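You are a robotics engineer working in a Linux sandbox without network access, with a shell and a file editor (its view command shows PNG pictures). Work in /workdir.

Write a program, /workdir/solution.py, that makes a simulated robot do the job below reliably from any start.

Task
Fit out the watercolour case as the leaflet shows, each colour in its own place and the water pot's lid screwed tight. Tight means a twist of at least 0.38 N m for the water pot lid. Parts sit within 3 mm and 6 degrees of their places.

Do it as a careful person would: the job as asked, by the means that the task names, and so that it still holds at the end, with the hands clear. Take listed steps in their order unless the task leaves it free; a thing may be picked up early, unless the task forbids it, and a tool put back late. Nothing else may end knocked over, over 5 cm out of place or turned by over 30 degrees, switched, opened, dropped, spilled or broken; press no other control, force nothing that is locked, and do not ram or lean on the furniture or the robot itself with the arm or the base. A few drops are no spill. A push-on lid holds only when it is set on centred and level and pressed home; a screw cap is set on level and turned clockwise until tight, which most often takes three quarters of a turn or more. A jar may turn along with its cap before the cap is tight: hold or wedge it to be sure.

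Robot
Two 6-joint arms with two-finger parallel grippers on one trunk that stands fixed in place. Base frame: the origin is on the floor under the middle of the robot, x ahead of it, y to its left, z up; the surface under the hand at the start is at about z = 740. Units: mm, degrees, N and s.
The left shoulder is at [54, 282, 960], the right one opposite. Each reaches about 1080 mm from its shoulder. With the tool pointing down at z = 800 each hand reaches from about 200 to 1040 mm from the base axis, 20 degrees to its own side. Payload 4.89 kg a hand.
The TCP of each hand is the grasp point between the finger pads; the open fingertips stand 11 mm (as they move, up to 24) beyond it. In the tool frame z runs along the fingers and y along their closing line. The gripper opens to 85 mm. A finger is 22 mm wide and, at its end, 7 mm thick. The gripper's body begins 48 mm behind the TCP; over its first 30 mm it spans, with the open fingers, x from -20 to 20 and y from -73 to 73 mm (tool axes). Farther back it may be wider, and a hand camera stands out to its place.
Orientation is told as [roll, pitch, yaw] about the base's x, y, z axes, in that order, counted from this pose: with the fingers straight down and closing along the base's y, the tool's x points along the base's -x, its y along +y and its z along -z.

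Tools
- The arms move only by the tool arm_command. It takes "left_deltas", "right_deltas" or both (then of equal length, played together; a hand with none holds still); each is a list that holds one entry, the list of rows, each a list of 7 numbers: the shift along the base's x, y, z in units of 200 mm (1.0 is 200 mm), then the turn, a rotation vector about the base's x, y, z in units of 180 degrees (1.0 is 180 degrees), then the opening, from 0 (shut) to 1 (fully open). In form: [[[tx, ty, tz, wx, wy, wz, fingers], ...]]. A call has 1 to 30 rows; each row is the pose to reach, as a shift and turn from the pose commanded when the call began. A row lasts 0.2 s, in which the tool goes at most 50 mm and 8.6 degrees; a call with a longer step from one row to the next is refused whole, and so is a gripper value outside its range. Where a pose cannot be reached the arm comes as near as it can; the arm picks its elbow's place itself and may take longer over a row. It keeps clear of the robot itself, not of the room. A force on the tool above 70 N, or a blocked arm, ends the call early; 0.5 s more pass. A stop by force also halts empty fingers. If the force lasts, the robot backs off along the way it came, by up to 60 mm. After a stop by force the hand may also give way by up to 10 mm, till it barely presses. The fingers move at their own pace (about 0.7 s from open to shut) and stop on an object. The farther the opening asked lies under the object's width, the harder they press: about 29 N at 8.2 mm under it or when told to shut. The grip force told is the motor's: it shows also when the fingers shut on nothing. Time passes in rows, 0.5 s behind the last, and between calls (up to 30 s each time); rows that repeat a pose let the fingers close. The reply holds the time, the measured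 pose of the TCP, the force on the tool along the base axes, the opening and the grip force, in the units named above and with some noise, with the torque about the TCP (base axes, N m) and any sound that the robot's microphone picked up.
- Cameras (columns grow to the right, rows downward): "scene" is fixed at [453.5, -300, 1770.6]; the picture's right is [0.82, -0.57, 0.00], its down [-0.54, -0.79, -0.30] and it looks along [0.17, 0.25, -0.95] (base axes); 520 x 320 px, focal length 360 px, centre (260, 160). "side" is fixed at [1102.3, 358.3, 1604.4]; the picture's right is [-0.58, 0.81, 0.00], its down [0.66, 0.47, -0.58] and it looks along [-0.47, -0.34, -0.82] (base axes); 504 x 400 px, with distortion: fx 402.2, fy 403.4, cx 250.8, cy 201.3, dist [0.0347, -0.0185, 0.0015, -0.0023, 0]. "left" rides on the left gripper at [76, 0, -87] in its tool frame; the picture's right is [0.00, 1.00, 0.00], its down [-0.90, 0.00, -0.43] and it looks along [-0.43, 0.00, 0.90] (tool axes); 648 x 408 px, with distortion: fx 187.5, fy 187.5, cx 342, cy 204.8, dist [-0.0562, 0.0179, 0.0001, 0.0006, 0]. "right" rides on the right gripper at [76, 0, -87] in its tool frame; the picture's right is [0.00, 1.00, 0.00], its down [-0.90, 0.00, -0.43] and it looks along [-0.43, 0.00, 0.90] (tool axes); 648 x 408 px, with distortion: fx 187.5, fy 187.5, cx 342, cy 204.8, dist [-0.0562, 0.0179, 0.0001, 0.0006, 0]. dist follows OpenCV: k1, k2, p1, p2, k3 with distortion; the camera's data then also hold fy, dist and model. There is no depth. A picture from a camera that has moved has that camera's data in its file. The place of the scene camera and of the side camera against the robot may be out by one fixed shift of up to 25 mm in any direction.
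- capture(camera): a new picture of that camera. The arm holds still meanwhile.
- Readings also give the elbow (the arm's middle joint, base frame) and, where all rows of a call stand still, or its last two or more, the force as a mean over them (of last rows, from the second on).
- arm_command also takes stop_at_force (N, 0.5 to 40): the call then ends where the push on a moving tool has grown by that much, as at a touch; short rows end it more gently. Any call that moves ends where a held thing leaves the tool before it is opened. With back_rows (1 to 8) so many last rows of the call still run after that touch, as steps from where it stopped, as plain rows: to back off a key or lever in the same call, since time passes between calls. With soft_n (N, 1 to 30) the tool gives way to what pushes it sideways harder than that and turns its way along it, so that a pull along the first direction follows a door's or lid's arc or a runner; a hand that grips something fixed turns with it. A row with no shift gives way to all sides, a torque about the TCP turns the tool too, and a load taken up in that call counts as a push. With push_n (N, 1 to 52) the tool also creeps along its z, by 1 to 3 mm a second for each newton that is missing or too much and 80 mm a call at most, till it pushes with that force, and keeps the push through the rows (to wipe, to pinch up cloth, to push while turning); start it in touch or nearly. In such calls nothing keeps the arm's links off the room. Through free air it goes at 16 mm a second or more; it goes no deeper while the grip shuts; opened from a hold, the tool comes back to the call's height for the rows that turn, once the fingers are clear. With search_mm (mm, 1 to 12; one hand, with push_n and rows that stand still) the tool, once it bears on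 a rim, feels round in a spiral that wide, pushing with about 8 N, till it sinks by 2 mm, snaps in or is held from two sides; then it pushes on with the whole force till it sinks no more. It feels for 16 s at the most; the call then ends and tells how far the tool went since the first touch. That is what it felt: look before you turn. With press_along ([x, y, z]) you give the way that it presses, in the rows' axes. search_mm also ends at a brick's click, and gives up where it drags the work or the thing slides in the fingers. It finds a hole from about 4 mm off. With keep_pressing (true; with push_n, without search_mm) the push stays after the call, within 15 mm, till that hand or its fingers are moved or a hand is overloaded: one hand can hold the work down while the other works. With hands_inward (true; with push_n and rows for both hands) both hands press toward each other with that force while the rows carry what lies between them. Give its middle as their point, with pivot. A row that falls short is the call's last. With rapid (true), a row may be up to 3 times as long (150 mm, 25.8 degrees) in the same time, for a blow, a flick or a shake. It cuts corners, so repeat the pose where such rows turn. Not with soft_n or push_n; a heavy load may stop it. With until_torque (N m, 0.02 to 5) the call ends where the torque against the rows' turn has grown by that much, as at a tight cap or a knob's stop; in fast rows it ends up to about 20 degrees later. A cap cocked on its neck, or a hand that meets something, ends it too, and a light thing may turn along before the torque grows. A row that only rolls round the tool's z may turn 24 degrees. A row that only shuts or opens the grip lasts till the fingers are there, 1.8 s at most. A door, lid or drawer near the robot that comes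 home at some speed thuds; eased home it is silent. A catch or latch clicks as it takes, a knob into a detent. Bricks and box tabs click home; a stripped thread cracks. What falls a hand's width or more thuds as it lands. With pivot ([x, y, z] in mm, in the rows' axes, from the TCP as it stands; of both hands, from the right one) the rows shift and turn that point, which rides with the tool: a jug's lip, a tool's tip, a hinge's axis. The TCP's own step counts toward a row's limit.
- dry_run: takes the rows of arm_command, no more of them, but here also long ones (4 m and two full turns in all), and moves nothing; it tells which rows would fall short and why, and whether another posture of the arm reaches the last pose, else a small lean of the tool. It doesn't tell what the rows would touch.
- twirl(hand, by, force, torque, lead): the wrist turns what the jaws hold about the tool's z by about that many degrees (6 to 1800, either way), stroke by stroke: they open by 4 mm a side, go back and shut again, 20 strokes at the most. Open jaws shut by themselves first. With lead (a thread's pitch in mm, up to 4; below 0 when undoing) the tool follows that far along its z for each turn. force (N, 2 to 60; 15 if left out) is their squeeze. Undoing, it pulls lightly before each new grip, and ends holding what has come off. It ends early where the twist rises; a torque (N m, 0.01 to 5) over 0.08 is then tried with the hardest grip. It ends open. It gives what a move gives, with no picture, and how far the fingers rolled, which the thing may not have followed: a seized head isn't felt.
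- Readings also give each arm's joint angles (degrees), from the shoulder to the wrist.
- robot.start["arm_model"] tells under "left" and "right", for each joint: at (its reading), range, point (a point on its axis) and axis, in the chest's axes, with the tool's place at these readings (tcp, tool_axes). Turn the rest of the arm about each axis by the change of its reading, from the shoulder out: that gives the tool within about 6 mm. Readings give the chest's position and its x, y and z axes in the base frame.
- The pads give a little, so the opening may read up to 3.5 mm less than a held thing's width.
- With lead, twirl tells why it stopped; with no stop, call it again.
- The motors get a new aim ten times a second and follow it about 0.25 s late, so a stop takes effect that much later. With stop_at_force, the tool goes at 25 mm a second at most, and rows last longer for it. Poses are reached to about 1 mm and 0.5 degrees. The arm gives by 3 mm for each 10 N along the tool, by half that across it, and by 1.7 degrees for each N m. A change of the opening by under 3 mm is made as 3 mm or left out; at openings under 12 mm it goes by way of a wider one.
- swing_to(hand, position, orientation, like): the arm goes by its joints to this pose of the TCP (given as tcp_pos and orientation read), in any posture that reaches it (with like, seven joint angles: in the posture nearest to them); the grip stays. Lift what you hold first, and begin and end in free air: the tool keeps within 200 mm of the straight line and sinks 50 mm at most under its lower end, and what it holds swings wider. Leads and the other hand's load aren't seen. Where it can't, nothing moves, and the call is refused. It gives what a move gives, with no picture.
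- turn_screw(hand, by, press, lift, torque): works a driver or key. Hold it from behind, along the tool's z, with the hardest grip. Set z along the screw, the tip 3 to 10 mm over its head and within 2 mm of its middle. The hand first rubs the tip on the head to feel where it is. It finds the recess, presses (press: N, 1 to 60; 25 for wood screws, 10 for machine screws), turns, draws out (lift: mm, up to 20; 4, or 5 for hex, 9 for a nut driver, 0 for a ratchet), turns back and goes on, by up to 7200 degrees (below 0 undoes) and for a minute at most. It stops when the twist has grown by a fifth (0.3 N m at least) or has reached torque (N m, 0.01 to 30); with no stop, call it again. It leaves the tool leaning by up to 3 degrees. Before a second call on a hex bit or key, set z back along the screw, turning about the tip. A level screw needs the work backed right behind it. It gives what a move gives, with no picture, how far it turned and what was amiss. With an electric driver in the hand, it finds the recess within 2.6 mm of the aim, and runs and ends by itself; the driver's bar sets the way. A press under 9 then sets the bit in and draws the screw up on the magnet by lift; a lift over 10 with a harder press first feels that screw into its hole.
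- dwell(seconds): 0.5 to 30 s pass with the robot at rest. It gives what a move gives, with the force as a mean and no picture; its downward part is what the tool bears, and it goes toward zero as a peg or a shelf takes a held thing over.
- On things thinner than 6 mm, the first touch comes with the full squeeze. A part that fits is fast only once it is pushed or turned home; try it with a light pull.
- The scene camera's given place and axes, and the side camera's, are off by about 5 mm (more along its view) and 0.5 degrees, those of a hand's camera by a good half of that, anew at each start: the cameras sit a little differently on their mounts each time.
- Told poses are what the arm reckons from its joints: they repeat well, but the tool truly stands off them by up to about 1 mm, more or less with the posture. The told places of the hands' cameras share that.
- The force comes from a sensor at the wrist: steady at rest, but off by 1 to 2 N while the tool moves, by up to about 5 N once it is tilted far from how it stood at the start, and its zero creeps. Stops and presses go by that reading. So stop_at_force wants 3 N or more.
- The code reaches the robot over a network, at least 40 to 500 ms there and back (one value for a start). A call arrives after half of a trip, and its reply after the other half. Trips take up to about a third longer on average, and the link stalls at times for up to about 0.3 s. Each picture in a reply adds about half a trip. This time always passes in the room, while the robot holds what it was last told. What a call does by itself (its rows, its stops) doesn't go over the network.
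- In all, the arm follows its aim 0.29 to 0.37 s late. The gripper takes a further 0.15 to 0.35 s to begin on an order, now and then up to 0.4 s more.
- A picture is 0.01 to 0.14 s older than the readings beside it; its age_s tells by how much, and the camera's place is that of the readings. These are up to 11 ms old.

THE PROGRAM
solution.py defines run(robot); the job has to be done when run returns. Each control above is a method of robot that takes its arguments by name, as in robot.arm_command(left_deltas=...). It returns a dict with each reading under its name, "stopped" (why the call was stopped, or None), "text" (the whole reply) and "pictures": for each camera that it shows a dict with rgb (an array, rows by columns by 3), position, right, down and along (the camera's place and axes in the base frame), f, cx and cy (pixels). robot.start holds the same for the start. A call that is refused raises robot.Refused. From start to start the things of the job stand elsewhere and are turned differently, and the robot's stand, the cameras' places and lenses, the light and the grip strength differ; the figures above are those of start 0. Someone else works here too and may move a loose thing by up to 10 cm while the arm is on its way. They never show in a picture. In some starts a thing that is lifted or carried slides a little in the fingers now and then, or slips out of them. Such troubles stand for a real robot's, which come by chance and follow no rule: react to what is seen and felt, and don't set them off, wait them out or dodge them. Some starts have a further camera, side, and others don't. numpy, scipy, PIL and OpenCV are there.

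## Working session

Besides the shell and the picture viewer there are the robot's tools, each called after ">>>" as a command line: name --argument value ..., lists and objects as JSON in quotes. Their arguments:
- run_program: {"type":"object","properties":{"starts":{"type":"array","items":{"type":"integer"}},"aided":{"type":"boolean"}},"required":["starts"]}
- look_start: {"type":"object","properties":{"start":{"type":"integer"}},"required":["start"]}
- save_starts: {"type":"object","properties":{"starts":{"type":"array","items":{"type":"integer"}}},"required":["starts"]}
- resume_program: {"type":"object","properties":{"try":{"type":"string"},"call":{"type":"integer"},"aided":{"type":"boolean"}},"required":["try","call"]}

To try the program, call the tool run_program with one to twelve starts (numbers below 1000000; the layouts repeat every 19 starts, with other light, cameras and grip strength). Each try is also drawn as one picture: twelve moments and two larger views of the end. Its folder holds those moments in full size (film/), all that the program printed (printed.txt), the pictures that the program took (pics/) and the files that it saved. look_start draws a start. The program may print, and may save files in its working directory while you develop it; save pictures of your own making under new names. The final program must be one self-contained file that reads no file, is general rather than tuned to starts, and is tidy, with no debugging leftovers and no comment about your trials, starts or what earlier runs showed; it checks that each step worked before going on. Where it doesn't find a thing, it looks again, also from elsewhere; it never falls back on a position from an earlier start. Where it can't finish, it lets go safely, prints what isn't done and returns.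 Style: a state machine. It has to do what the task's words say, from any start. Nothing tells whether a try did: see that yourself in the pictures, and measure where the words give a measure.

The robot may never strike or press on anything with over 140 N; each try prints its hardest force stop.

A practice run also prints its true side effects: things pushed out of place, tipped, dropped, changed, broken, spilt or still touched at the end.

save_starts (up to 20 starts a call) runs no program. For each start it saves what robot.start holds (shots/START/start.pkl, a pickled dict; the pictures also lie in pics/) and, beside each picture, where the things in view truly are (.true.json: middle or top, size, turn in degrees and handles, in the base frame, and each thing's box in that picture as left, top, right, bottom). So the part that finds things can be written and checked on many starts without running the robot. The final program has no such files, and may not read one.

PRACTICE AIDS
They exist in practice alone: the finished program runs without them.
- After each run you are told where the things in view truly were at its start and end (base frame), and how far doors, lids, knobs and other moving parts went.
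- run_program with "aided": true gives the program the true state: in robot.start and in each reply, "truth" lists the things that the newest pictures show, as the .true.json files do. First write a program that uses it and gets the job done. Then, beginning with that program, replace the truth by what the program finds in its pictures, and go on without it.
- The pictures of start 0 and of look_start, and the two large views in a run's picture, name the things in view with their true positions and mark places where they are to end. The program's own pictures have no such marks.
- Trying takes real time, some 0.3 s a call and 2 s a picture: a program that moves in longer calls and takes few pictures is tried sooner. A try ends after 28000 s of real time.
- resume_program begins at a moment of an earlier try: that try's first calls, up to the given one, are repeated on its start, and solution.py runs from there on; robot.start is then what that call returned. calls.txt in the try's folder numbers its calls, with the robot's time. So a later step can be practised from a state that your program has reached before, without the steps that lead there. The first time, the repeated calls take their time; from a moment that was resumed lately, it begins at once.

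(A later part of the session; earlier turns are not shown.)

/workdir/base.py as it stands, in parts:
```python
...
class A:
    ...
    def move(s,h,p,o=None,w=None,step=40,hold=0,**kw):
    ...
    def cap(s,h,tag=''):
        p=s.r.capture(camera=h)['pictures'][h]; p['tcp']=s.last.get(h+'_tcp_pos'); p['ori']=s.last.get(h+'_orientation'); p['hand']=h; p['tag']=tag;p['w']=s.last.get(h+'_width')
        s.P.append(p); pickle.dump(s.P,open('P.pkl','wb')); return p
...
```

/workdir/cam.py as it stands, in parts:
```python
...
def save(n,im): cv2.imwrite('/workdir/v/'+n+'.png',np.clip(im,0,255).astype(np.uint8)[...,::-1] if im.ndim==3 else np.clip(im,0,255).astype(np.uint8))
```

>>> run_program --starts '[0]'

```text
start 0: the program ran to its end; ended at 197 s after 120 calls; force stops 0; side effects: none; picture: runs/005_start0/film.png
truly, at the start (base frame, mm): watercolour case middle [765.0, -60.0, 760.0], turned -90.0 degrees; pan rail middle [630.0, -345.0, 753.0], turned -90.0 degrees; white paint pan middle [837.0, 186.0, 756.0], turned 53.0 degrees; yellow paint pan middle [666.0, 286.0, 756.0], turned 30.0 degrees; orange paint pan middle [789.0, 123.0, 756.0], turned -166.0 degrees; red paint pan middle [675.0, 196.0, 756.0], turned -107.0 degrees; pink paint pan middle [591.0, 305.0, 756.0], turned -35.0 degrees; purple paint pan middle [649.0, 366.0, 756.0], turned -180.0 degrees; pan rail middle [700.0, -345.0, 753.0], turned -90.0 degrees; blue paint pan middle [714.0, 262.0, 756.0], turned 160.0 degrees; teal paint pan middle [570.0, 194.0, 749.0], turned 118.0 degrees; green paint pan middle [583.0, 258.0, 753.0], turned 105.0 degrees; beige paint pan middle [709.0, 355.0, 756.0], turned -151.0 degrees; brown paint pan middle [806.0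, 309.0, 756.0], turned 12.0 degrees; black paint pan middle [820.0, 356.0, 756.0], turned 68.0 degrees; china mixing dish middle [834.0, -445.0, 756.0], turned -73.0 degrees
truly, at the end (base frame, mm): watercolour case middle [765.0, -60.0, 760.0], turned -90.0 degrees; pan rail middle [750.0, -4.0, 761.0], turned -90.0 degrees; white paint pan middle [837.0, 186.0, 756.0], turned 53.0 degrees; yellow paint pan middle [811.0, 34.0, 767.0], turned 90.0 degrees; orange paint pan middle [789.0, 123.0, 756.0], turned -166.0 degrees; red paint pan middle [811.0, -18.0, 767.0], turned -90.0 degrees; pink paint pan middle [591.0, 305.0, 756.0], turned -35.0 degrees; purple paint pan middle [649.0, 366.0, 756.0], turned -180.0 degrees; pan rail middle [810.0, -4.0, 761.0], turned -90.0 degrees; blue paint pan middle [714.0, 262.0, 756.0], turned 160.0 degrees; teal paint pan middle [570.0, 194.0, 749.0], turned 118.0 degrees; green paint pan middle [583.0, 258.0, 753.0], turned 104.0 degrees; beige paint pan middle [709.0, 355.0, 756.0], turned -151.0 degrees; brown paint pan middle [806.0, 309.0, 756.0], turned 12.0 degrees; black paint pan middle [820.0, 356.0, 756.0], turned 68.0 degrees; china mixing dish middle [749.0, -148.0, 764.0], turned -90.0 degrees
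0.3  0.   0. ] [ 0.1 -0.2 -0.4] F [0.5, 0.7, -0.1] T [-0.08, 0.07, 0.01] w 53.3 0.1 None 148.2
right [ 773.6 -286.3  774.4] err [-0.3  0.   0. ] [ 0.1 -0.2  0.1] F [0.5, 0.5, 0.1] T [-0.07, 0.08, 0.01] w 40.7 27.2 None 150.2
right [ 773.6 -286.3  850. ] err [-0.6  0.3 -0.8] [ 0.1 -0.2  0.1] F [0.3, 0.8, -0.4] T [-0.12, 0.04, -0.01] w 40.7 27.1 None 151.4
right [ 811.5 -174.6  850. ] err [-0.6  0.6 -0.3] [ 0.  -0.1  0.1] F [0.5, 0.6, -0.9] T [-0.06, 0.06, 0.01] w 40.7 27.6 None 153.1
right [ 811.5 -174.6  827.4] err [-0.6  0.5 -0.3] [ 0.1 -0.2  0.1] F [0.3, 0.7, -0.3] T [-0.09, 0.05, 0.01] w 40.7 27.3 None 154.2
right [ 811.5 -174.6  810.4] err [-0.2  0.7 13.6] [ 0.1 -0.2  0.1] F [0.2, 0.5, 1.1] T [-0.05, 0.02, 0.01] w 40.7 27.7 stopped in row 8 (right hand): the force on the tool changed by as much as was asked; the commanded pose now lies on the row's line, as far along as the tool got 156.6
SEAT lid 10.636233600667993
right [ 811.3 -173.9  824. ] err [-0.4 -0.7 -5. ] [ 0.  -0.1 -0.1] F [0.0, 0.5, 3.8] T [-0.13, -0.01, 0.0] w 40.7 27.7 None 158.1
right [ 811.3 -173.9  819. ] err [ 0.5 -0.6 -0.5] [ 0.1 -0.1  0. ] F [0.9, 1.7, 8.6] T [-0.14, 0.01, 0.02] w 40.7 27.6 None 159.6
right [ 811.3 -173.9  818.5] err [ 0.1 -0.5 -0.3] [-0.2 -0.1 -0.2] F [0.4, 0.6, 9.1] T [-0.11, 0.12, 0.0] w 40.7 27.3 None 161.3
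right [ 811.3 -173.9  818.2] err [ 0.2 -0.4 -0.1] [ 0.   0.2 -0. ] F [-0.9, 0.7, 10.8] T [-0.24, 0.17, 0.04] w 40.7 27.4 None 162.9
right [ 811.3 -173.9  818.1] err [ 0.  -0.3 -0.2] [ 0.1  0.1 -0.1] F [-1.2, 0.7, 9.6] T [-0.25, 0.25, 0.02] w 40.7 27.9 None 164.4
right [ 811.3 -173.9  817.9] err [ 0.1 -0.1 -0.3] [-0.   0.1 -0.2] F [-1.1, -0.1, 11.2] T [-0.1, 0.22, 0.04] w 40.7 27.3 None 165.9
t: 196.7
left_tcp_pos: [650.9, 399.0, 999.9]
left_orientation: [0.4, 0.2, 0.1]
left_force: [-0.4, -0.2, -0.9]
left_mean force: [-0.37, -0.3, -0.7]
left_wrist_torque: [0.02, -0.06, -0.01]
left_width: 37.1
left_grasp_force: 0.0
left_joint angles: [-10.9, 14.5, 0.0, 94.8, 109.2, 90.4, -10.8]
left_elbow: [165.9, 433.1, 1371.2]
right_tcp_pos: [813.0, -174.8, 816.7]
right_orientation: [-0.7, 0.0, -130.2]
right_force: [0.3, 1.0, -0.5]
right_mean force: [0.01, 1.05, -0.34]
right_wrist_torque: [-0.14, 0.05, 0.0]
right_width: 60.5
right_grasp_force: 0.0
right_joint angles: [8.1, 50.7, 0.0, 65.0, 115.2, 89.5, 138.3]
right_elbow: [385.0, -365.9, 1228.9]
chest position: [-0.1, 0.1, 960.1]
chest axes: [[1.0, 0.0, 0.0], [0.0, 1.0, 0.0], [0.0, 0.0, 1.0]]
fingers rolled: 400.0
strokes: 3
```

```bash
cd /workdir; grep -E "SEAT|##|stopped" runs/005_start0/printed.txt | cut -c1-140; grep -E "w [0-9.]+ [1-9][0-9.]* " runs/005_start0/printed.txt | awk '{print $(NF-3),$(NF-2)}' | uniq | tr '\n' ';' | cut -c1-900;  python3 - <<'E'
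import pickle,cv2,numpy as np
from cam import *
P=pickle.load(open('runs/005_start0/P.pkl','rb'))
print(len(P))
ims=[cv2.resize(P[i]['rgb'][110:310,200:480],None,fx=1.7,fy=1.7,interpolation=cv2.INTER_CUBIC) for i in [0,2,3,6,8,9,10,14,15,18,19,22,26,27,30,31]]
save('a',np.vstack([np.hstack(ims[i:i+4]) for i in range(0,len(ims),4)]))
E
```

```text
## rail
SEAT rail -2.701796916182275
## rail
SEAT rail -2.201796916182275
## pan
SEAT pan -0.5048800016467112
## pan
left [810.5 -17.9 787. ] err [-0.3  0.5  2.9] [-0.  -0.3 -0.2] F [0.4, 0.1, 1.5] T [0.03, 0.07, 0.01] w 29.9 25.7 stopped in row 17 (left ha
SEAT pan -0.10488000164673394
## sponge
SEAT sponge -1.4057366910006976
## dish
right [ 748.5 -148.6  782.4] err [0.  0.6 6.1] [ 0.2 -0.3  0.2] F [-0.4, 0.2, 0.2] T [-0.04, 0.05, 0.0] w 40.0 26.2 stopped in row 15 (right
SEAT dish 3.0700533647145676
## pot
right [ 811.5 -174.6  790.6] err [ 0.6 -0.4  6.4] [0.3 0.2 0.1] F [0.2, 0.8, 0.5] T [-0.1, 0.0, 0.01] w 36.0 22.9 stopped in row 15 (right h
SEAT pot 3.391163914124604
## lid
right [ 811.5 -174.6  810.4] err [-0.2  0.7 13.6] [ 0.1 -0.2  0.1] F [0.2, 0.5, 1.1] T [-0.05, 0.02, 0.01] w 40.7 27.7 stopped in row 8 (rig
SEAT lid 10.636233600667993
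36.7 26.1;36.7 25.2;36.7 25.9;36.7 25.8;36.7 26.2;36.7 25.9;36.7 25.6;36.7 25.7;29.9 25.1;29.9 25.0;29.9 25.1;29.9 24.7;29.9 24.8;29.9 26.2;29.9 25.2;29.9 25.8;29.9 26.0;the tool;23.0 2.0;23.0 1.6;23.0 1.7;23.0 1.9;23.0 2.0;40.0 25.8;40.0 25.7;40.0 25.8;the tool;36.0 22.6;36.0 22.8;36.0 23.2;36.0 22.9;the tool;40.7 27.2;40.7 27.1;40.7 27.6;40.7 27.3;the tool;40.7 27.7;40.7 27.6;40.7 27.3;40.7 27.4;40.7 27.9;40.7 27.3;
32
```

View /workdir/v/a.png

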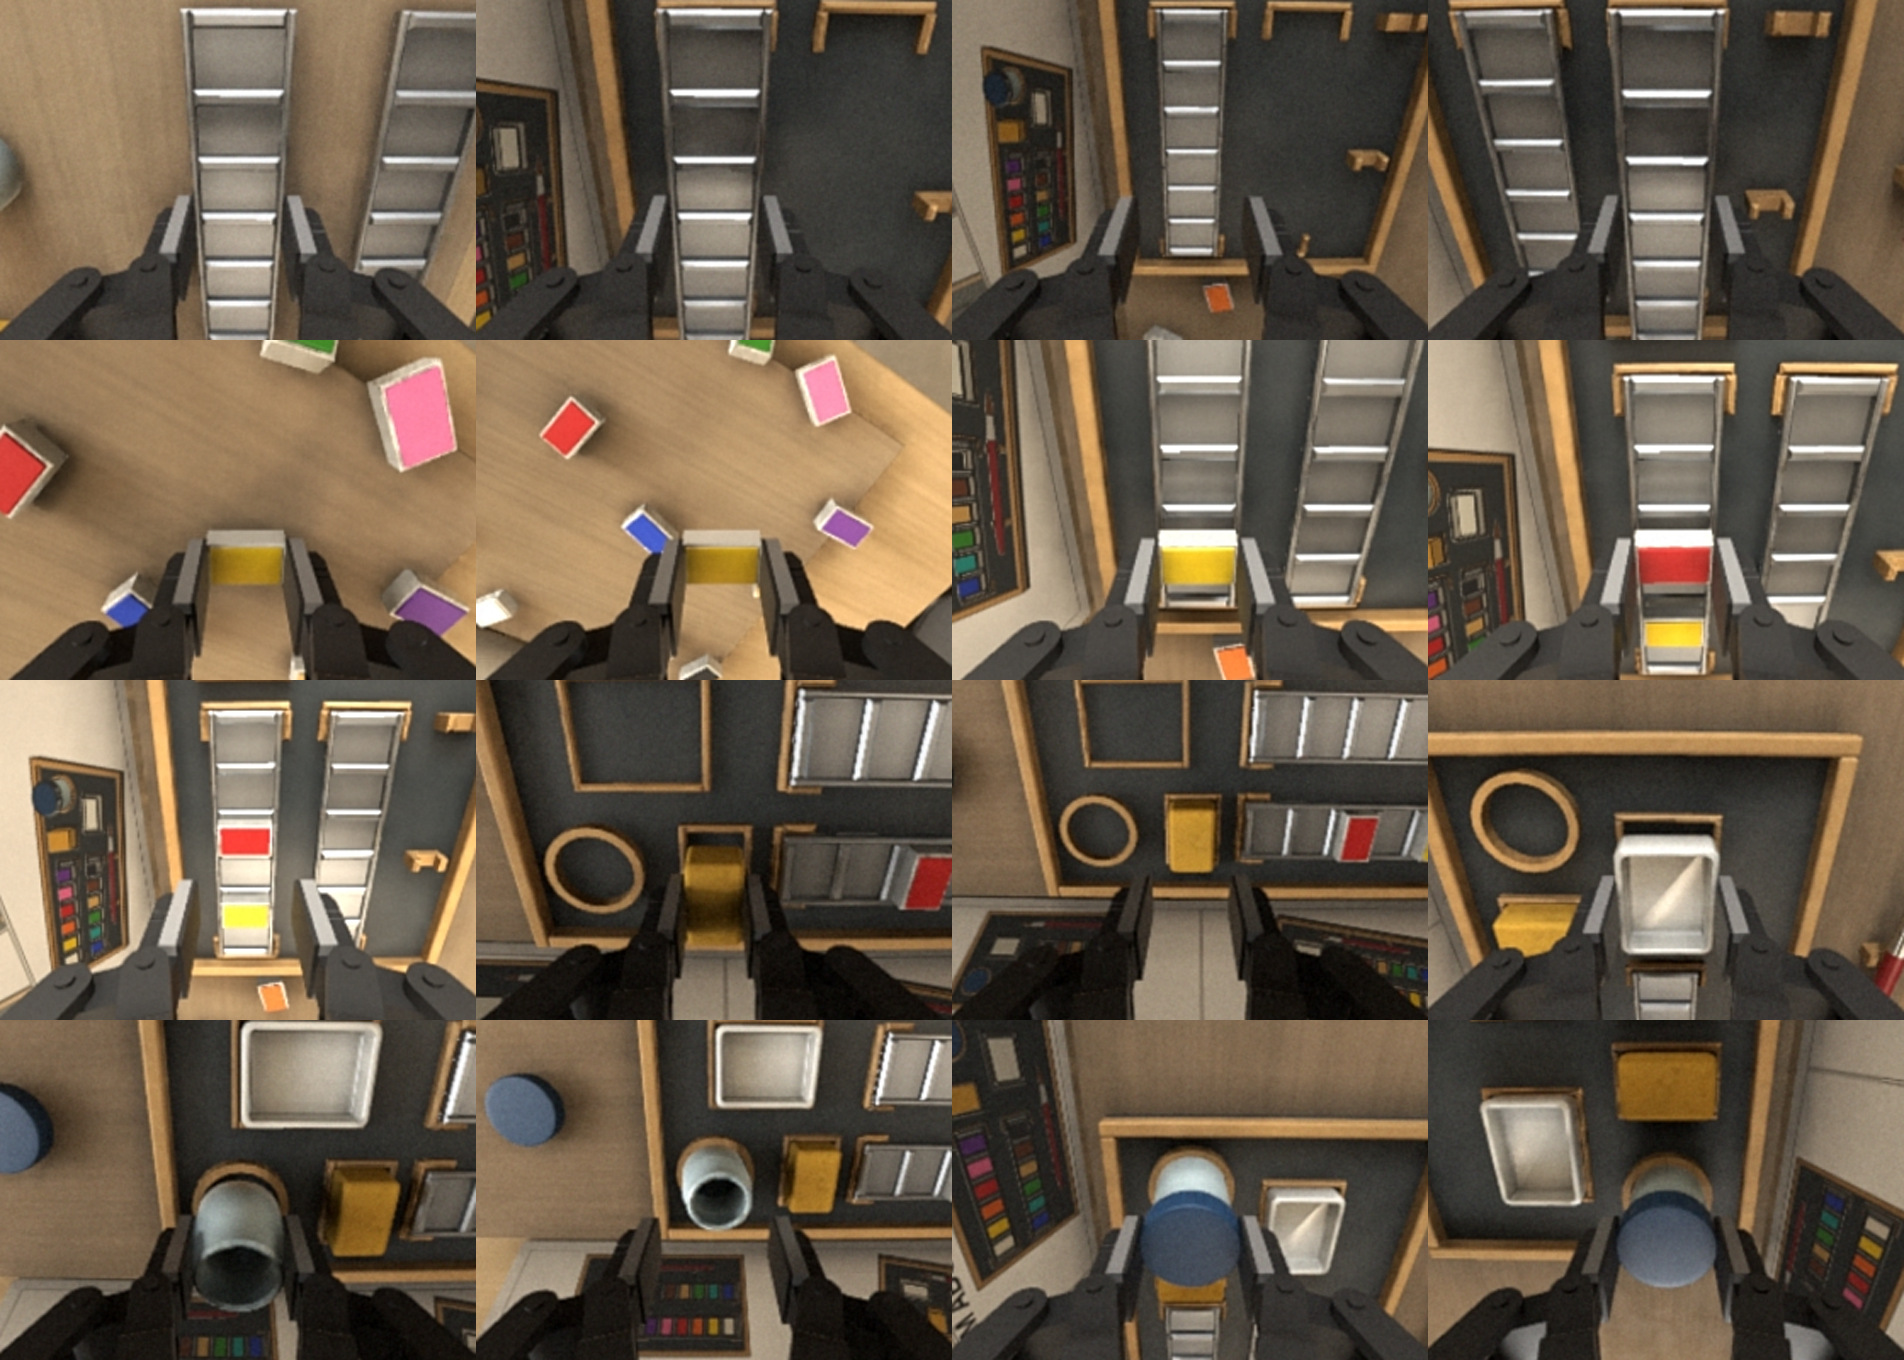

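```bash
cd /workdir; tail -14 runs/005_start0/calls.txt; cat base.py > solution.py; cat >> solution.py <<'E'
def run(robot):
    a=A(robot); h='right'; a.w[h]=0.
    def turn(d,**kw):
        L=a.move(h,a.cmd[h][0],Rot.from_euler('z',d,degrees=True)*a.cmd[h][1],**kw)
        if 'push_n' in kw: a.cmd[h]=(np.array([*a.cmd[h][0][:2],L[h+'_tcp_pos'][2]]),a.cmd[h][1])
    def regrip(d):
        a.move(h,a.cmd[h][0],w=50,hold=1); turn(d); a.move(h,a.cmd[h][0],w=0,hold=1)
    for push in (10,20,30,40):
        print('push',push)
        regrip(150)
        for k in range(5): turn(-30,push_n=push)
    a.cap(h)
E
```

```text
107 151.4 s arm_command
108 151.7 s capture
109 153.1 s arm_command
110 154.2 s arm_command
111 154.3 s capture
112 156.6 s arm_command
113 158.1 s arm_command
114 159.6 s arm_command
115 161.3 s arm_command
116 162.9 s arm_command
117 164.4 s arm_command
118 165.9 s arm_command
119 166.0 s capture
120 196.7 s twirl
```

>>> resume_program --try "005_start0" --call 118

```text
start 0: the program ran to its end; ended at 232 s after 33 calls; force stops 1, the hardest at 70 N; side effects: palette teal on the floor; palette green on the floor; palette case is still touched; picture: runs/006_start0/film.png
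truly, at the start (base frame, mm): watercolour case middle [765.0, -60.0, 760.0], turned -90.0 degrees; pan rail middle [630.0, -345.0, 753.0], turned -90.0 degrees; white paint pan middle [837.0, 186.0, 756.0], turned 53.0 degrees; yellow paint pan middle [666.0, 286.0, 756.0], turned 30.0 degrees; orange paint pan middle [789.0, 123.0, 756.0], turned -166.0 degrees; red paint pan middle [675.0, 196.0, 756.0], turned -107.0 degrees; pink paint pan middle [591.0, 305.0, 756.0], turned -35.0 degrees; purple paint pan middle [649.0, 366.0, 756.0], turned -180.0 degrees; pan rail middle [700.0, -345.0, 753.0], turned -90.0 degrees; blue paint pan middle [714.0, 262.0, 756.0], turned 160.0 degrees; teal paint pan middle [570.0, 194.0, 749.0], turned 118.0 degrees; green paint pan middle [583.0, 258.0, 753.0], turned 105.0 degrees; beige paint pan middle [709.0, 355.0, 756.0], turned -151.0 degrees; brown paint pan middle [806.0, 309.0, 756.0], turned 12.0 degrees; black paint pan middle [820.0, 356.0, 756.0], turned 68.0 degrees; china mixing dish middle [834.0, -445.0, 756.0], turned -73.0 degrees
truly, at the end (base frame, mm): watercolour case middle [813.0, -62.0, 759.0], turned -87.0 degrees; pan rail middle [795.0, -6.0, 760.0], turned -88.0 degrees; white paint pan middle [732.0, 127.0, 756.0], turned 61.0 degrees; yellow paint pan middle [854.0, 35.0, 762.0], turned 93.0 degrees; orange paint pan middle [866.0, 109.0, 749.0], turned 42.0 degrees; red paint pan middle [856.0, -17.0, 762.0], turned -88.0 degrees; pink paint pan middle [473.0, 209.0, 756.0], turned -28.0 degrees; purple paint pan middle [520.0, 278.0, 756.0], turned -172.0 degrees; pan rail middle [855.0, -4.0, 756.0], turned -87.0 degrees; blue paint pan middle [601.0, 184.0, 756.0], turned 169.0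 degrees; teal paint pan middle [201.0, 626.0, 9.0], turned -76.0 degrees; green paint pan middle [47.0, 336.0, 7.0], turned 85.0 degrees; beige paint pan middle [578.0, 274.0, 756.0], turned -141.0 degrees; brown paint pan middle [681.0, 245.0, 756.0], turned 20.0 degrees; black paint pan middle [684.0, 290.0, 756.0], turned 73.0 degrees; china mixing dish middle [800.0, -150.0, 765.0], turned -88.0 degrees
4  0.2] F [-3.6, 1.4, 19.9] T [-0.13, 0.22, 0.04] w 40.7 28.9 None 197.7
right [ 811.2 -173.9  805.1] err [ 0.9  0.4 -0.3] [ 0.1 -0.6  0.2] F [-1.7, 1.2, 19.8] T [-0.25, 0.17, 0.02] w 40.7 28.7 None 199.2
push 30
right [ 811.2 -173.9  804.8] err [ 0.8  0.3 -0.6] [ 0.1 -0.6  0.1] F [0.3, 0.6, 0.0] T [-0.08, 0.03, 0.01] w 50.4 0.1 None 201.1
right [ 811.2 -173.9  804.8] err [  0.   -0.7 -10.9] [ 0.   0.4 -0.1] F [0.6, 0.6, -0.4] T [-0.07, 0.08, -0.01] w 50.8 0.1 None 205.6
right [ 811.2 -173.9  804.8] err [  0.   -0.7 -10.7] [ 0.   0.4 -0.2] F [0.7, 0.6, 0.0] T [-0.07, 0.11, -0.01] w 40.3 28.9 None 207.4
right [ 811.2 -173.9  804.8] err [  0.2  -0.1 -11.5] [ 0.4 -0.3  0.2] F [-6.5, 0.2, 27.9] T [-0.03, 0.19, 0.04] w 40.3 28.7 None 208.9
right [ 811.2 -173.9  793.3] err [ 0.5  0.2 -0.3] [ 0.4 -0.3  0.3] F [-7.5, 0.4, 30.1] T [-0.09, 0.08, 0.04] w 40.3 28.9 None 210.4
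right [ 811.2 -173.9  793. ] err [0.9 0.3 0. ] [ 0.3 -0.5  0.1] F [-7.2, 0.8, 29.9] T [-0.22, 0.12, 0.04] w 40.3 29.2 None 211.9
right [ 811.2 -173.9  793. ] err [ 1.   0.4 -0.3] [ 0.1 -0.8 -0.1] F [-3.0, 1.9, 29.5] T [-0.28, 0.13, 0.04] w 40.3 28.7 None 213.5
right [ 811.2 -173.9  792.7] err [ 1.2  0.4 -0.2] [-0.1 -0.8  0.2] F [-2.0, 1.9, 29.3] T [-0.24, 0.23, 0.03] w 40.3 28.7 None 215.0
push 40
right [ 811.2 -173.9  792.5] err [1.2 0.3 0.5] [-0.2 -0.6  0.2] F [0.3, 0.6, -0.2] T [-0.07, 0.04, -0.01] w 50.4 0.1 None 217.3
right [ 811.2 -173.9  792.5] err [  1.5   2.3 -13.8] [-0.  -1.1 -8.9] F [1.1, 14.4, 4.0] T [-0.26, -1.08, -7.61] w 50.8 0.9 None 221.9
right [ 811.2 -173.9  792.5] err [  6.7  -3.2 -11.5] [-0.3 -1.7 -7.1] F [17.4, -0.9, 3.9] T [-0.38, -1.15, -3.75] w 33.1 28.4 None 224.2
right [ 811.2 -173.9  792.5] err [ -1.3  -2.  -11.7] [0.2 0.2 2.2] F [-17.4, -7.6, 43.9] T [-0.21, 0.48, 1.09] w 25.2 28.8 None 226.4
right [ 811.2 -173.9  780.8] err [ 1.  -5.  -0.8] [ 0.2 -0.1  4.3] F [-7.4, -13.5, 35.9] T [0.02, 0.35, 2.32] w 36.4 28.6 None 227.9
right [ 811.2 -173.9  780. ] err [ 8.6 -7.  -0.7] [-0.4 -1.5  4.1] F [12.7, -17.8, 34.1] T [0.05, -0.18, 2.09] w 42.1 28.9 None 229.5
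right [ 811.2 -173.9  779.3] err [ 6.4 -7.   0.7] [-1.8 -2.8  4.6] F [1.3, -17.7, 45.1] T [-1.09, -0.5, 2.37] w 42.8 28.1 None 231.0
right [ 811.2 -173.9  780. ] err [ 10.1 -14.1   4.9] [-1.5 -3.8 17.2] F [-4.3, 1.1, 8.4] T [0.02, 0.12, 0.04] w 0.0 22.1 stopped in row 4 (right hand): the force on the tool passed its limit at 70 N (the readings are from after the stop); the commanded pose is now the measured one 232.3
```

```bash
cd /workdir; ls -la; cat cam.py tr.py base.py fit0.py casegeo.py; ls runs
```

```text
total 80
drwxr-xr-x  7 agent agent 4096 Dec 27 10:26 .
drwxr-xr-x 22 root  root  4096 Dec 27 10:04 ..
-rw-r--r--  1 agent agent 1691 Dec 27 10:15 base.py
-rw-r--r--  1 agent agent 1919 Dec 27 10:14 cam.py
-rw-r--r--  1 agent agent 1642 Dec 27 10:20 casegeo.pkl
-rw-r--r--  1 agent agent 2907 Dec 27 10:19 casegeo.py
-rw-r--r--  1 agent agent 1737 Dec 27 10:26 casegeo2.pkl
-rw-r--r--  1 agent agent 3142 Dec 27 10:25 casegeo2.py
-rw-r--r--  1 agent agent 3048 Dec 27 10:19 fit0.py
-rw-r--r--  1 agent agent  588 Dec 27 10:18 grid.py
-rw-r--r--  1 agent agent 3039 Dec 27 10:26 objgeo.py
drwxr-xr-x  2 agent agent 4096 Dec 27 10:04 pics
drwxr-xr-x  7 agent agent 4096 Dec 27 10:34 runs
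drwxr-xr-x 21 agent agent 4096 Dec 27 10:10 shots
-rw-r--r--  1 agent agent  307 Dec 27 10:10 show.py
-rw-r--r--  1 agent agent 2192 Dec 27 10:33 solution.py
drwxr-xr-x  3 agent agent 4096 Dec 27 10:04 start0
-rw-r--r--  1 agent agent  406 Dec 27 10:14 tr.py
drwxr-xr-x  2 agent agent 4096 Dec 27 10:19 v
import numpy as np, cv2, json
def project(p,X):
    X=np.asarray(X,float); d=X-np.asarray(p['position'])
    z=d@np.asarray(p['along']); x=d@np.asarray(p['right'])/z; y=d@np.asarray(p['down'])/z
    if 'dist' in p:
        k1,k2,p1,p2,k3=p['dist']; r2=x*x+y*y; g=1+k1*r2+k2*r2*r2+k3*r2**3
        x,y=x*g+2*p1*x*y+p2*(r2+2*x*x), y*g+p1*(r2+2*y*y)+2*p2*x*y
    u=p['f']*x+p['cx']; v=p.get('fy',p['f'])*y+p['cy']
    u=np.where(z>1,u,-1e4)
    return np.stack([u,v],-1)
def rays(p,uv):
    uv=np.asarray(uv,float).reshape(-1,1,2)
    K=np.array([[p['f'],0,p['cx']],[0,p.get('fy',p['f']),p['cy']],[0,0,1]])
    n=cv2.undistortPointsIter(uv,K,np.array(p.get('dist',np.zeros(5)),float),None,None,(3,40,1e-9)).reshape(-1,2)
    d=n[:,:1]*np.asarray(p['right'])+n[:,1:]*np.asarray(p['down'])+np.asarray(p['along'])
    return d/np.linalg.norm(d,axis=1,keepdims=True)
def onplane(p,uv,z):
    d=rays(p,uv); o=np.asarray(p['position']); return o+d*((z-o[2])/d[:,2:3])
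def tri(ps,uvs):
    A=np.zeros((3,3));b=np.zeros(3)
    for p,uv in zip(ps,uvs):
        d=rays(p,uv)[0]; M=np.eye(3)-np.outer(d,d); A+=M; b+=M@np.asarray(p['position'])
    return np.linalg.solve(A,b)
def rect(p,o,eu,ev,W,H,s,interp=cv2.INTER_CUBIC):
    u,v=np.meshgrid(np.arange(int(W*s))/s,np.arange(int(H*s))/s)
    X=np.asarray(o,float)+u[...,None]*np.asarray(eu)+v[...,None]*np.asarray(ev)
    m=project(p,X).astype(np.float32)
    return cv2.remap(p['rgb'],m[...,0],m[...,1],interp), m
def top(p,x0,x1,y0,y1,z,s):
    "picture up = +x, right = -y"
    return rect(p,[x1,y1,z],[0,-1,0],[-1,0,0],y1-y0,x1-x0,s)[0]
def loadpic(base):
    p=json.load(open(base+'.json')); p['rgb']=cv2.imread(base+'.png')[...,::-1].copy()
    for k in('position','right','down','along'): p[k]=np.array(p[k])
    return p
def save(n,im): cv2.imwrite('/workdir/v/'+n+'.png',np.clip(im,0,255).astype(np.uint8)[...,::-1] if im.ndim==3 else np.clip(im,0,255).astype(np.uint8))
import json,glob,pickle,numpy as np
def truth(n):
    T={}
    for f in glob.glob(f'/workdir/shots/{n}/pics/*.true.json'):
        for t in json.load(open(f))['things']: T[(t['name'],tuple(t['centre']))]=t
    return list(T.values())
def case(n): return np.array([t for t in truth(n) if t['name']=='watercolour case'][0]['centre'])
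def ld(n): return pickle.load(open(f'/workdir/shots/{n}/start.pkl','rb'))
import numpy as np, pickle
from scipy.spatial.transform import Rotation as Rot
def rot(o): return Rot.from_euler('xyz',o,degrees=True)
class A:
    def __init__(s,robot):
        s.r=robot; s.last=robot.start; s.P=[]
        s.cmd={h:(np.array(s.last[h+'_tcp_pos']),rot(s.last[h+'_orientation'])) for h in('left','right')}
        s.w={'left':1.0,'right':1.0}
    def move(s,h,p,o=None,w=None,step=40,hold=0,**kw):
        p0,r0=s.cmd[h]
        if w is not None: s.w[h]=w/85
        r1=r0 if o is None else o if isinstance(o,Rot) else rot(o)
        dp=np.array(p)-p0; dr=(r1*r0.inv()).as_rotvec(degrees=True)
        n=int(max(1,np.ceil(np.linalg.norm(dp)/step),np.ceil(np.linalg.norm(dr)/8)))
        rows=[[*(dp*k/n/200),*(dr*k/n/180),s.w[h]] for k in list(range(1,n+1))+[n]*hold]
        rows=[[float(x) for x in r] for r in rows]
        s.last=L=s.r.arm_command(**{h+'_deltas':[rows]},**kw)
        s.cmd[h]=(np.array(p,float),r1)
        m=np.array(L[h+'_tcp_pos']); mr=rot(L[h+'_orientation'])
        print(h,np.round(p,1),'err',np.round(m-p,1),np.round((mr*r1.inv()).as_rotvec(degrees=True),1),'F',L[h+'_force'],'T',L[h+'_wrist_torque'],'w',L[h+'_width'],L[h+'_grasp_force'],L['stopped'],L['t'])
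        if L['stopped']: s.cmd[h]=(m,mr)
        return L
    def cap(s,h,tag=''):
        p=s.r.capture(camera=h)['pictures'][h]; p['tcp']=s.last.get(h+'_tcp_pos'); p['ori']=s.last.get(h+'_orientation'); p['hand']=h; p['tag']=tag;p['w']=s.last.get(h+'_width')
        s.P.append(p); pickle.dump(s.P,open('P.pkl','wb')); return p
    def look(s,h,x,y,z,yaw=0,pitch=0,tag=''):
        r=rot([0,pitch,yaw]); s.move(h,np.array([x,y,z])-r.apply([-76,0,87]),r,hold=1); return s.cap(h,tag)
import numpy as np, cv2, pickle
from scipy.spatial.transform import Rotation as Rot
from scipy.optimize import least_squares
from scipy.ndimage import map_coordinates
from cam import *
def corr(p,d):
    A=np.array([p['right'],p['down'],p['along']],float).T
    U,_,Vt=np.linalg.svd(A); A=U@Vt
    q=dict(p); q['position']=np.asarray(p['position'])+A@d[:3]
    B=A@Rot.from_rotvec(d[3:6],degrees=True).as_matrix(); q['right'],q['down'],q['along']=B.T
    return q
def norm(p,X):
    d=X-p['position']; z=d@p['along']; return np.stack([d@p['right']/z,d@p['down']/z],-1),z
def box(x0,x1,y0,y1,z0,z1): return np.array([[x,y,z] for x in(x0,x1) for y in(y0,y1) for z in(z0,z1)],float)
def sil(p,V,parts,gap=3.0,margin=2.5):
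    "samples on the outline of a union of convex parts (index lists into V)"
    N,z=norm(p,V); hulls=[]; S=[]
    for k,ix in enumerate(parts):
        if z[ix].min()<20: hulls.append(None); continue
        h=np.asarray(ix)[cv2.convexHull(N[ix].astype(np.float32),returnPoints=False).ravel()]; hulls.append(h)
        for i,j in zip(h,np.roll(h,-1)):
            L=np.linalg.norm(N[i]-N[j])*p['f']; n=int(min(L,600)/gap)
            if len(ix)>8: n=max(n,1)
            for t in (np.arange(n)+.5)/max(n,1): S.append((i,j,t,k))
    S=np.array(S); I,J,T,K=S[:,0].astype(int),S[:,1].astype(int),S[:,2:3],S[:,3].astype(int)
    X=V[I]*(1-T)+V[J]*T; e=V[J]-V[I]; e/=np.linalg.norm(e,axis=1,keepdims=True)
    uv=project(p,X); t=project(p,X+.05*e)-uv; t/=np.linalg.norm(t,axis=1,keepdims=True)+1e-12; nn=np.c_[t[:,1],-t[:,0]]
    n0,_=norm(p,X); out=n0+nn*margin/p['f']; ok=(uv[:,0]>30)&(uv[:,0]<618)&(uv[:,1]>6)&(uv[:,1]<228)&(np.linalg.norm(n0,axis=1)<1.35)
    for k,h in enumerate(hulls):
        if h is None: continue
        a=N[h]; b=np.roll(a,-1,0)-a
        for q in (out,n0+nn*.3/p['f']):
            ins=((b[None,:,0]*(q[:,None,1]-a[None,:,1])-b[None,:,1]*(q[:,None,0]-a[None,:,0]))>0).all(1)
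            ok&=~(ins&(K!=k))
    return I[ok],J[ok],T[ok],uv[ok],nn[ok]
def edges(F,uv,nn,rng,thr,signed=True):
    s=np.arange(-rng-1,rng+1.01,.5); t=np.c_[-nn[:,1],nn[:,0]]
    Q=uv[:,None,None]+s[None,:,None,None]*nn[:,None,None]+np.array([-1,0,1.])[None,None,:,None]*t[:,None,None]
    Fs=F if F.ndim==3 else F[...,None]
    pr=np.stack([map_coordinates(Fs[...,c],[Q[...,1],Q[...,0]],order=1,mode='nearest').mean(2) for c in range(Fs.shape[2])],-1)
    g=pr[:,:-2]-pr[:,2:]; g=g[...,0] if signed else np.linalg.norm(g,axis=-1); s=s[1:-1]
    k=np.argmax((g*np.exp(-.5*(s/(rng*.8))**2))[:,1:-1],1)+1; r=np.arange(len(k))
    for _ in range(2): k=np.clip(k+(g[r,k+1]>g[r,k])-1*(g[r,k-1]>g[r,k]),1,len(s)-2)
    a,b,c=g[r,k-1],g[r,k],g[r,k+1]; ok=(b>thr)&(b>=a)&(b>=c)
    off=s[k]+.5*np.clip(.5*(a-c)/np.minimum(a-2*b+c,-1e-6),-1,1)
    return off,ok
def draw(p,uv,off,nn,ok,s=3):
    im=cv2.resize(p['rgb'][:260],None,fx=s,fy=s,interpolation=cv2.INTER_CUBIC)
    for u,o,n,k in zip(uv,off,nn,ok):
        cv2.circle(im,tuple(np.round((u+.5)*s-.5).astype(int)),1,(0,255,0) if k and abs(o)<.7 else (255,0,0),-1)
    return im
from fit0 import *
P=pickle.load(open('runs/003_start0/P.pkl','rb'))
ids=list(range(14))+[19]
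G=dict(fz=6.,wi=84.,li=145.,wx=0.,wy=0.,wh=22.,wz=6.,xa=47.,xb=-12.,ry=53.,rl=81.5,rw=19.2,bt=3.8,bl=14.,bh=11.,be=21.5,
 sx=47.,sy=-58.,sl=20.,sw=12.5,st=3.5,sh=11.,dx=-14.,dy=-89.,dl=25.5,dw=20.,dt=3.,dh=11.,px=47.,py=-113.,pi=19.,po=23.,ph=20.,
 f1=-21.,f2=62.,fx=-62.,fw=10.,ft=4.,fh=20.,fo=6.,fH=30.,dz=0.,bias=0.)
names=list(G)
def model(g):
    B=[];fz=g['fz']
    for s in(1,-1):
        B.append(box(g['wx']+s*g['wi'],s*(g['wi']+30),-153,153,g['wz'],g['wh'])); B.append(box(-92,92,g['wy']+s*g['li'],s*(g['li']+30),g['wz'],g['wh']))
        for x in(g['xa'],g['xb']):
            y=g['ry']+s*g['rl']; B.append(box(x-g['be'],x+g['be'],y,y+s*g['bt'],fz,g['bh']))
            for q in(1,-1): B.append(box(x+q*g['rw'],x+q*(g['rw']+g['bt']),y,y-s*g['bl'],fz,g['bh']))
        for x,y,a,b,t,h in((g['sx'],g['sy'],g['sl'],g['sw'],g['st'],g['sh']),(g['dx'],g['dy'],g['dw'],g['dl'],g['dt'],g['dh'])):
            B.append(box(x+s*a,x+s*(a+t),y-b-t,y+b+t,fz,h)); B.append(box(x-a-t,x+a+t,y+s*b,y+s*(b+t),fz,h))
    for y in(g['f1'],g['f2']):
        B.append(box(g['fx']-g['fw'],g['fx']+g['fw'],y-g['ft'],y+g['ft'],fz,g['fh']))
        for s in(1,-1): B.append(box(g['fx']+s*g['fo'],g['fx']+s*g['fw'],y-g['ft'],y+g['ft'],fz,g['fH']))
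    for k in range(16):
        B.append(np.array([[g['px']+r*np.cos(a),g['py']+r*np.sin(a),z] for a in(k*np.pi/8,(k+1)*np.pi/8) for r in(g['pi'],g['po']) for z in(fz,g['ph'])]))
    return np.vstack(B)+[765,-60,749]
if __name__=='__main__':
  x=np.r_[np.zeros(6),[G[k] for k in names],np.zeros(3*len(ids))]; x0=x.copy(); n=len(names)
  def un(x): return x[:6],dict(zip(names,x[6:6+n])),x[6+n:].reshape(-1,3)
  F={i:cv2.GaussianBlur(P[i]['rgb'][...,0].astype(np.float32)-.8*P[i]['rgb'][...,2],(0,0),.5) for i in ids}
  for rng in(7,5,5,4,3,3,2,2):
    d,g,E=un(x); V=model(g); parts=np.arange(len(V)).reshape(-1,8); D=[]
        q=corr(P[i],d); I,J,T,uv,nn=sil(q,V+E[k],parts)
        X=V[I]*(1-T)+V[J]*T-[765,-60,749]; m=(abs(X[:,0])<88)&(abs(X[:,1])<149); I,J,T,uv,nn=I[m],J[m],T[m],uv[m],nn[m]
        off,ok=edges(F[i],uv,nn,rng,5); D.append((I[ok],J[ok],T[ok],(uv+off[:,None]*nn)[ok],nn[ok]))
        if rng==2 and i in(0,5,8,11): save(f'c{i}',draw(P[i],uv,off,nn,ok))
    def res(x):
        d,g,E=un(x); V=model(g); r=[]
        for k,(i,(I,J,T,m,nn)) in enumerate(zip(ids,D)):
            r.append(((project(corr(P[i],d),V[I]*(1-T)+V[J]*T+E[k])-m)*nn).sum(1)+g['bias'])
        return np.r_[np.concatenate(r),(x-x0)[:6+n]*.05,E.ravel()*(30 if rng>2 else 5)]
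    s=least_squares(res,x,loss='soft_l1',f_scale=.3,max_nfev=30,x_scale='jac'); x=s.x; print(rng,len(s.fun),np.median(abs(s.fun)))
  d,g,E=un(x); print(d.round(2)); print({k:round(float(v),2) for k,v in g.items()}); print(E.round(2).T)
  pickle.dump((d,g,E),open('casegeo.pkl','wb'))
002_start0
003_start0
004_start0
005_start0
006_start0
```

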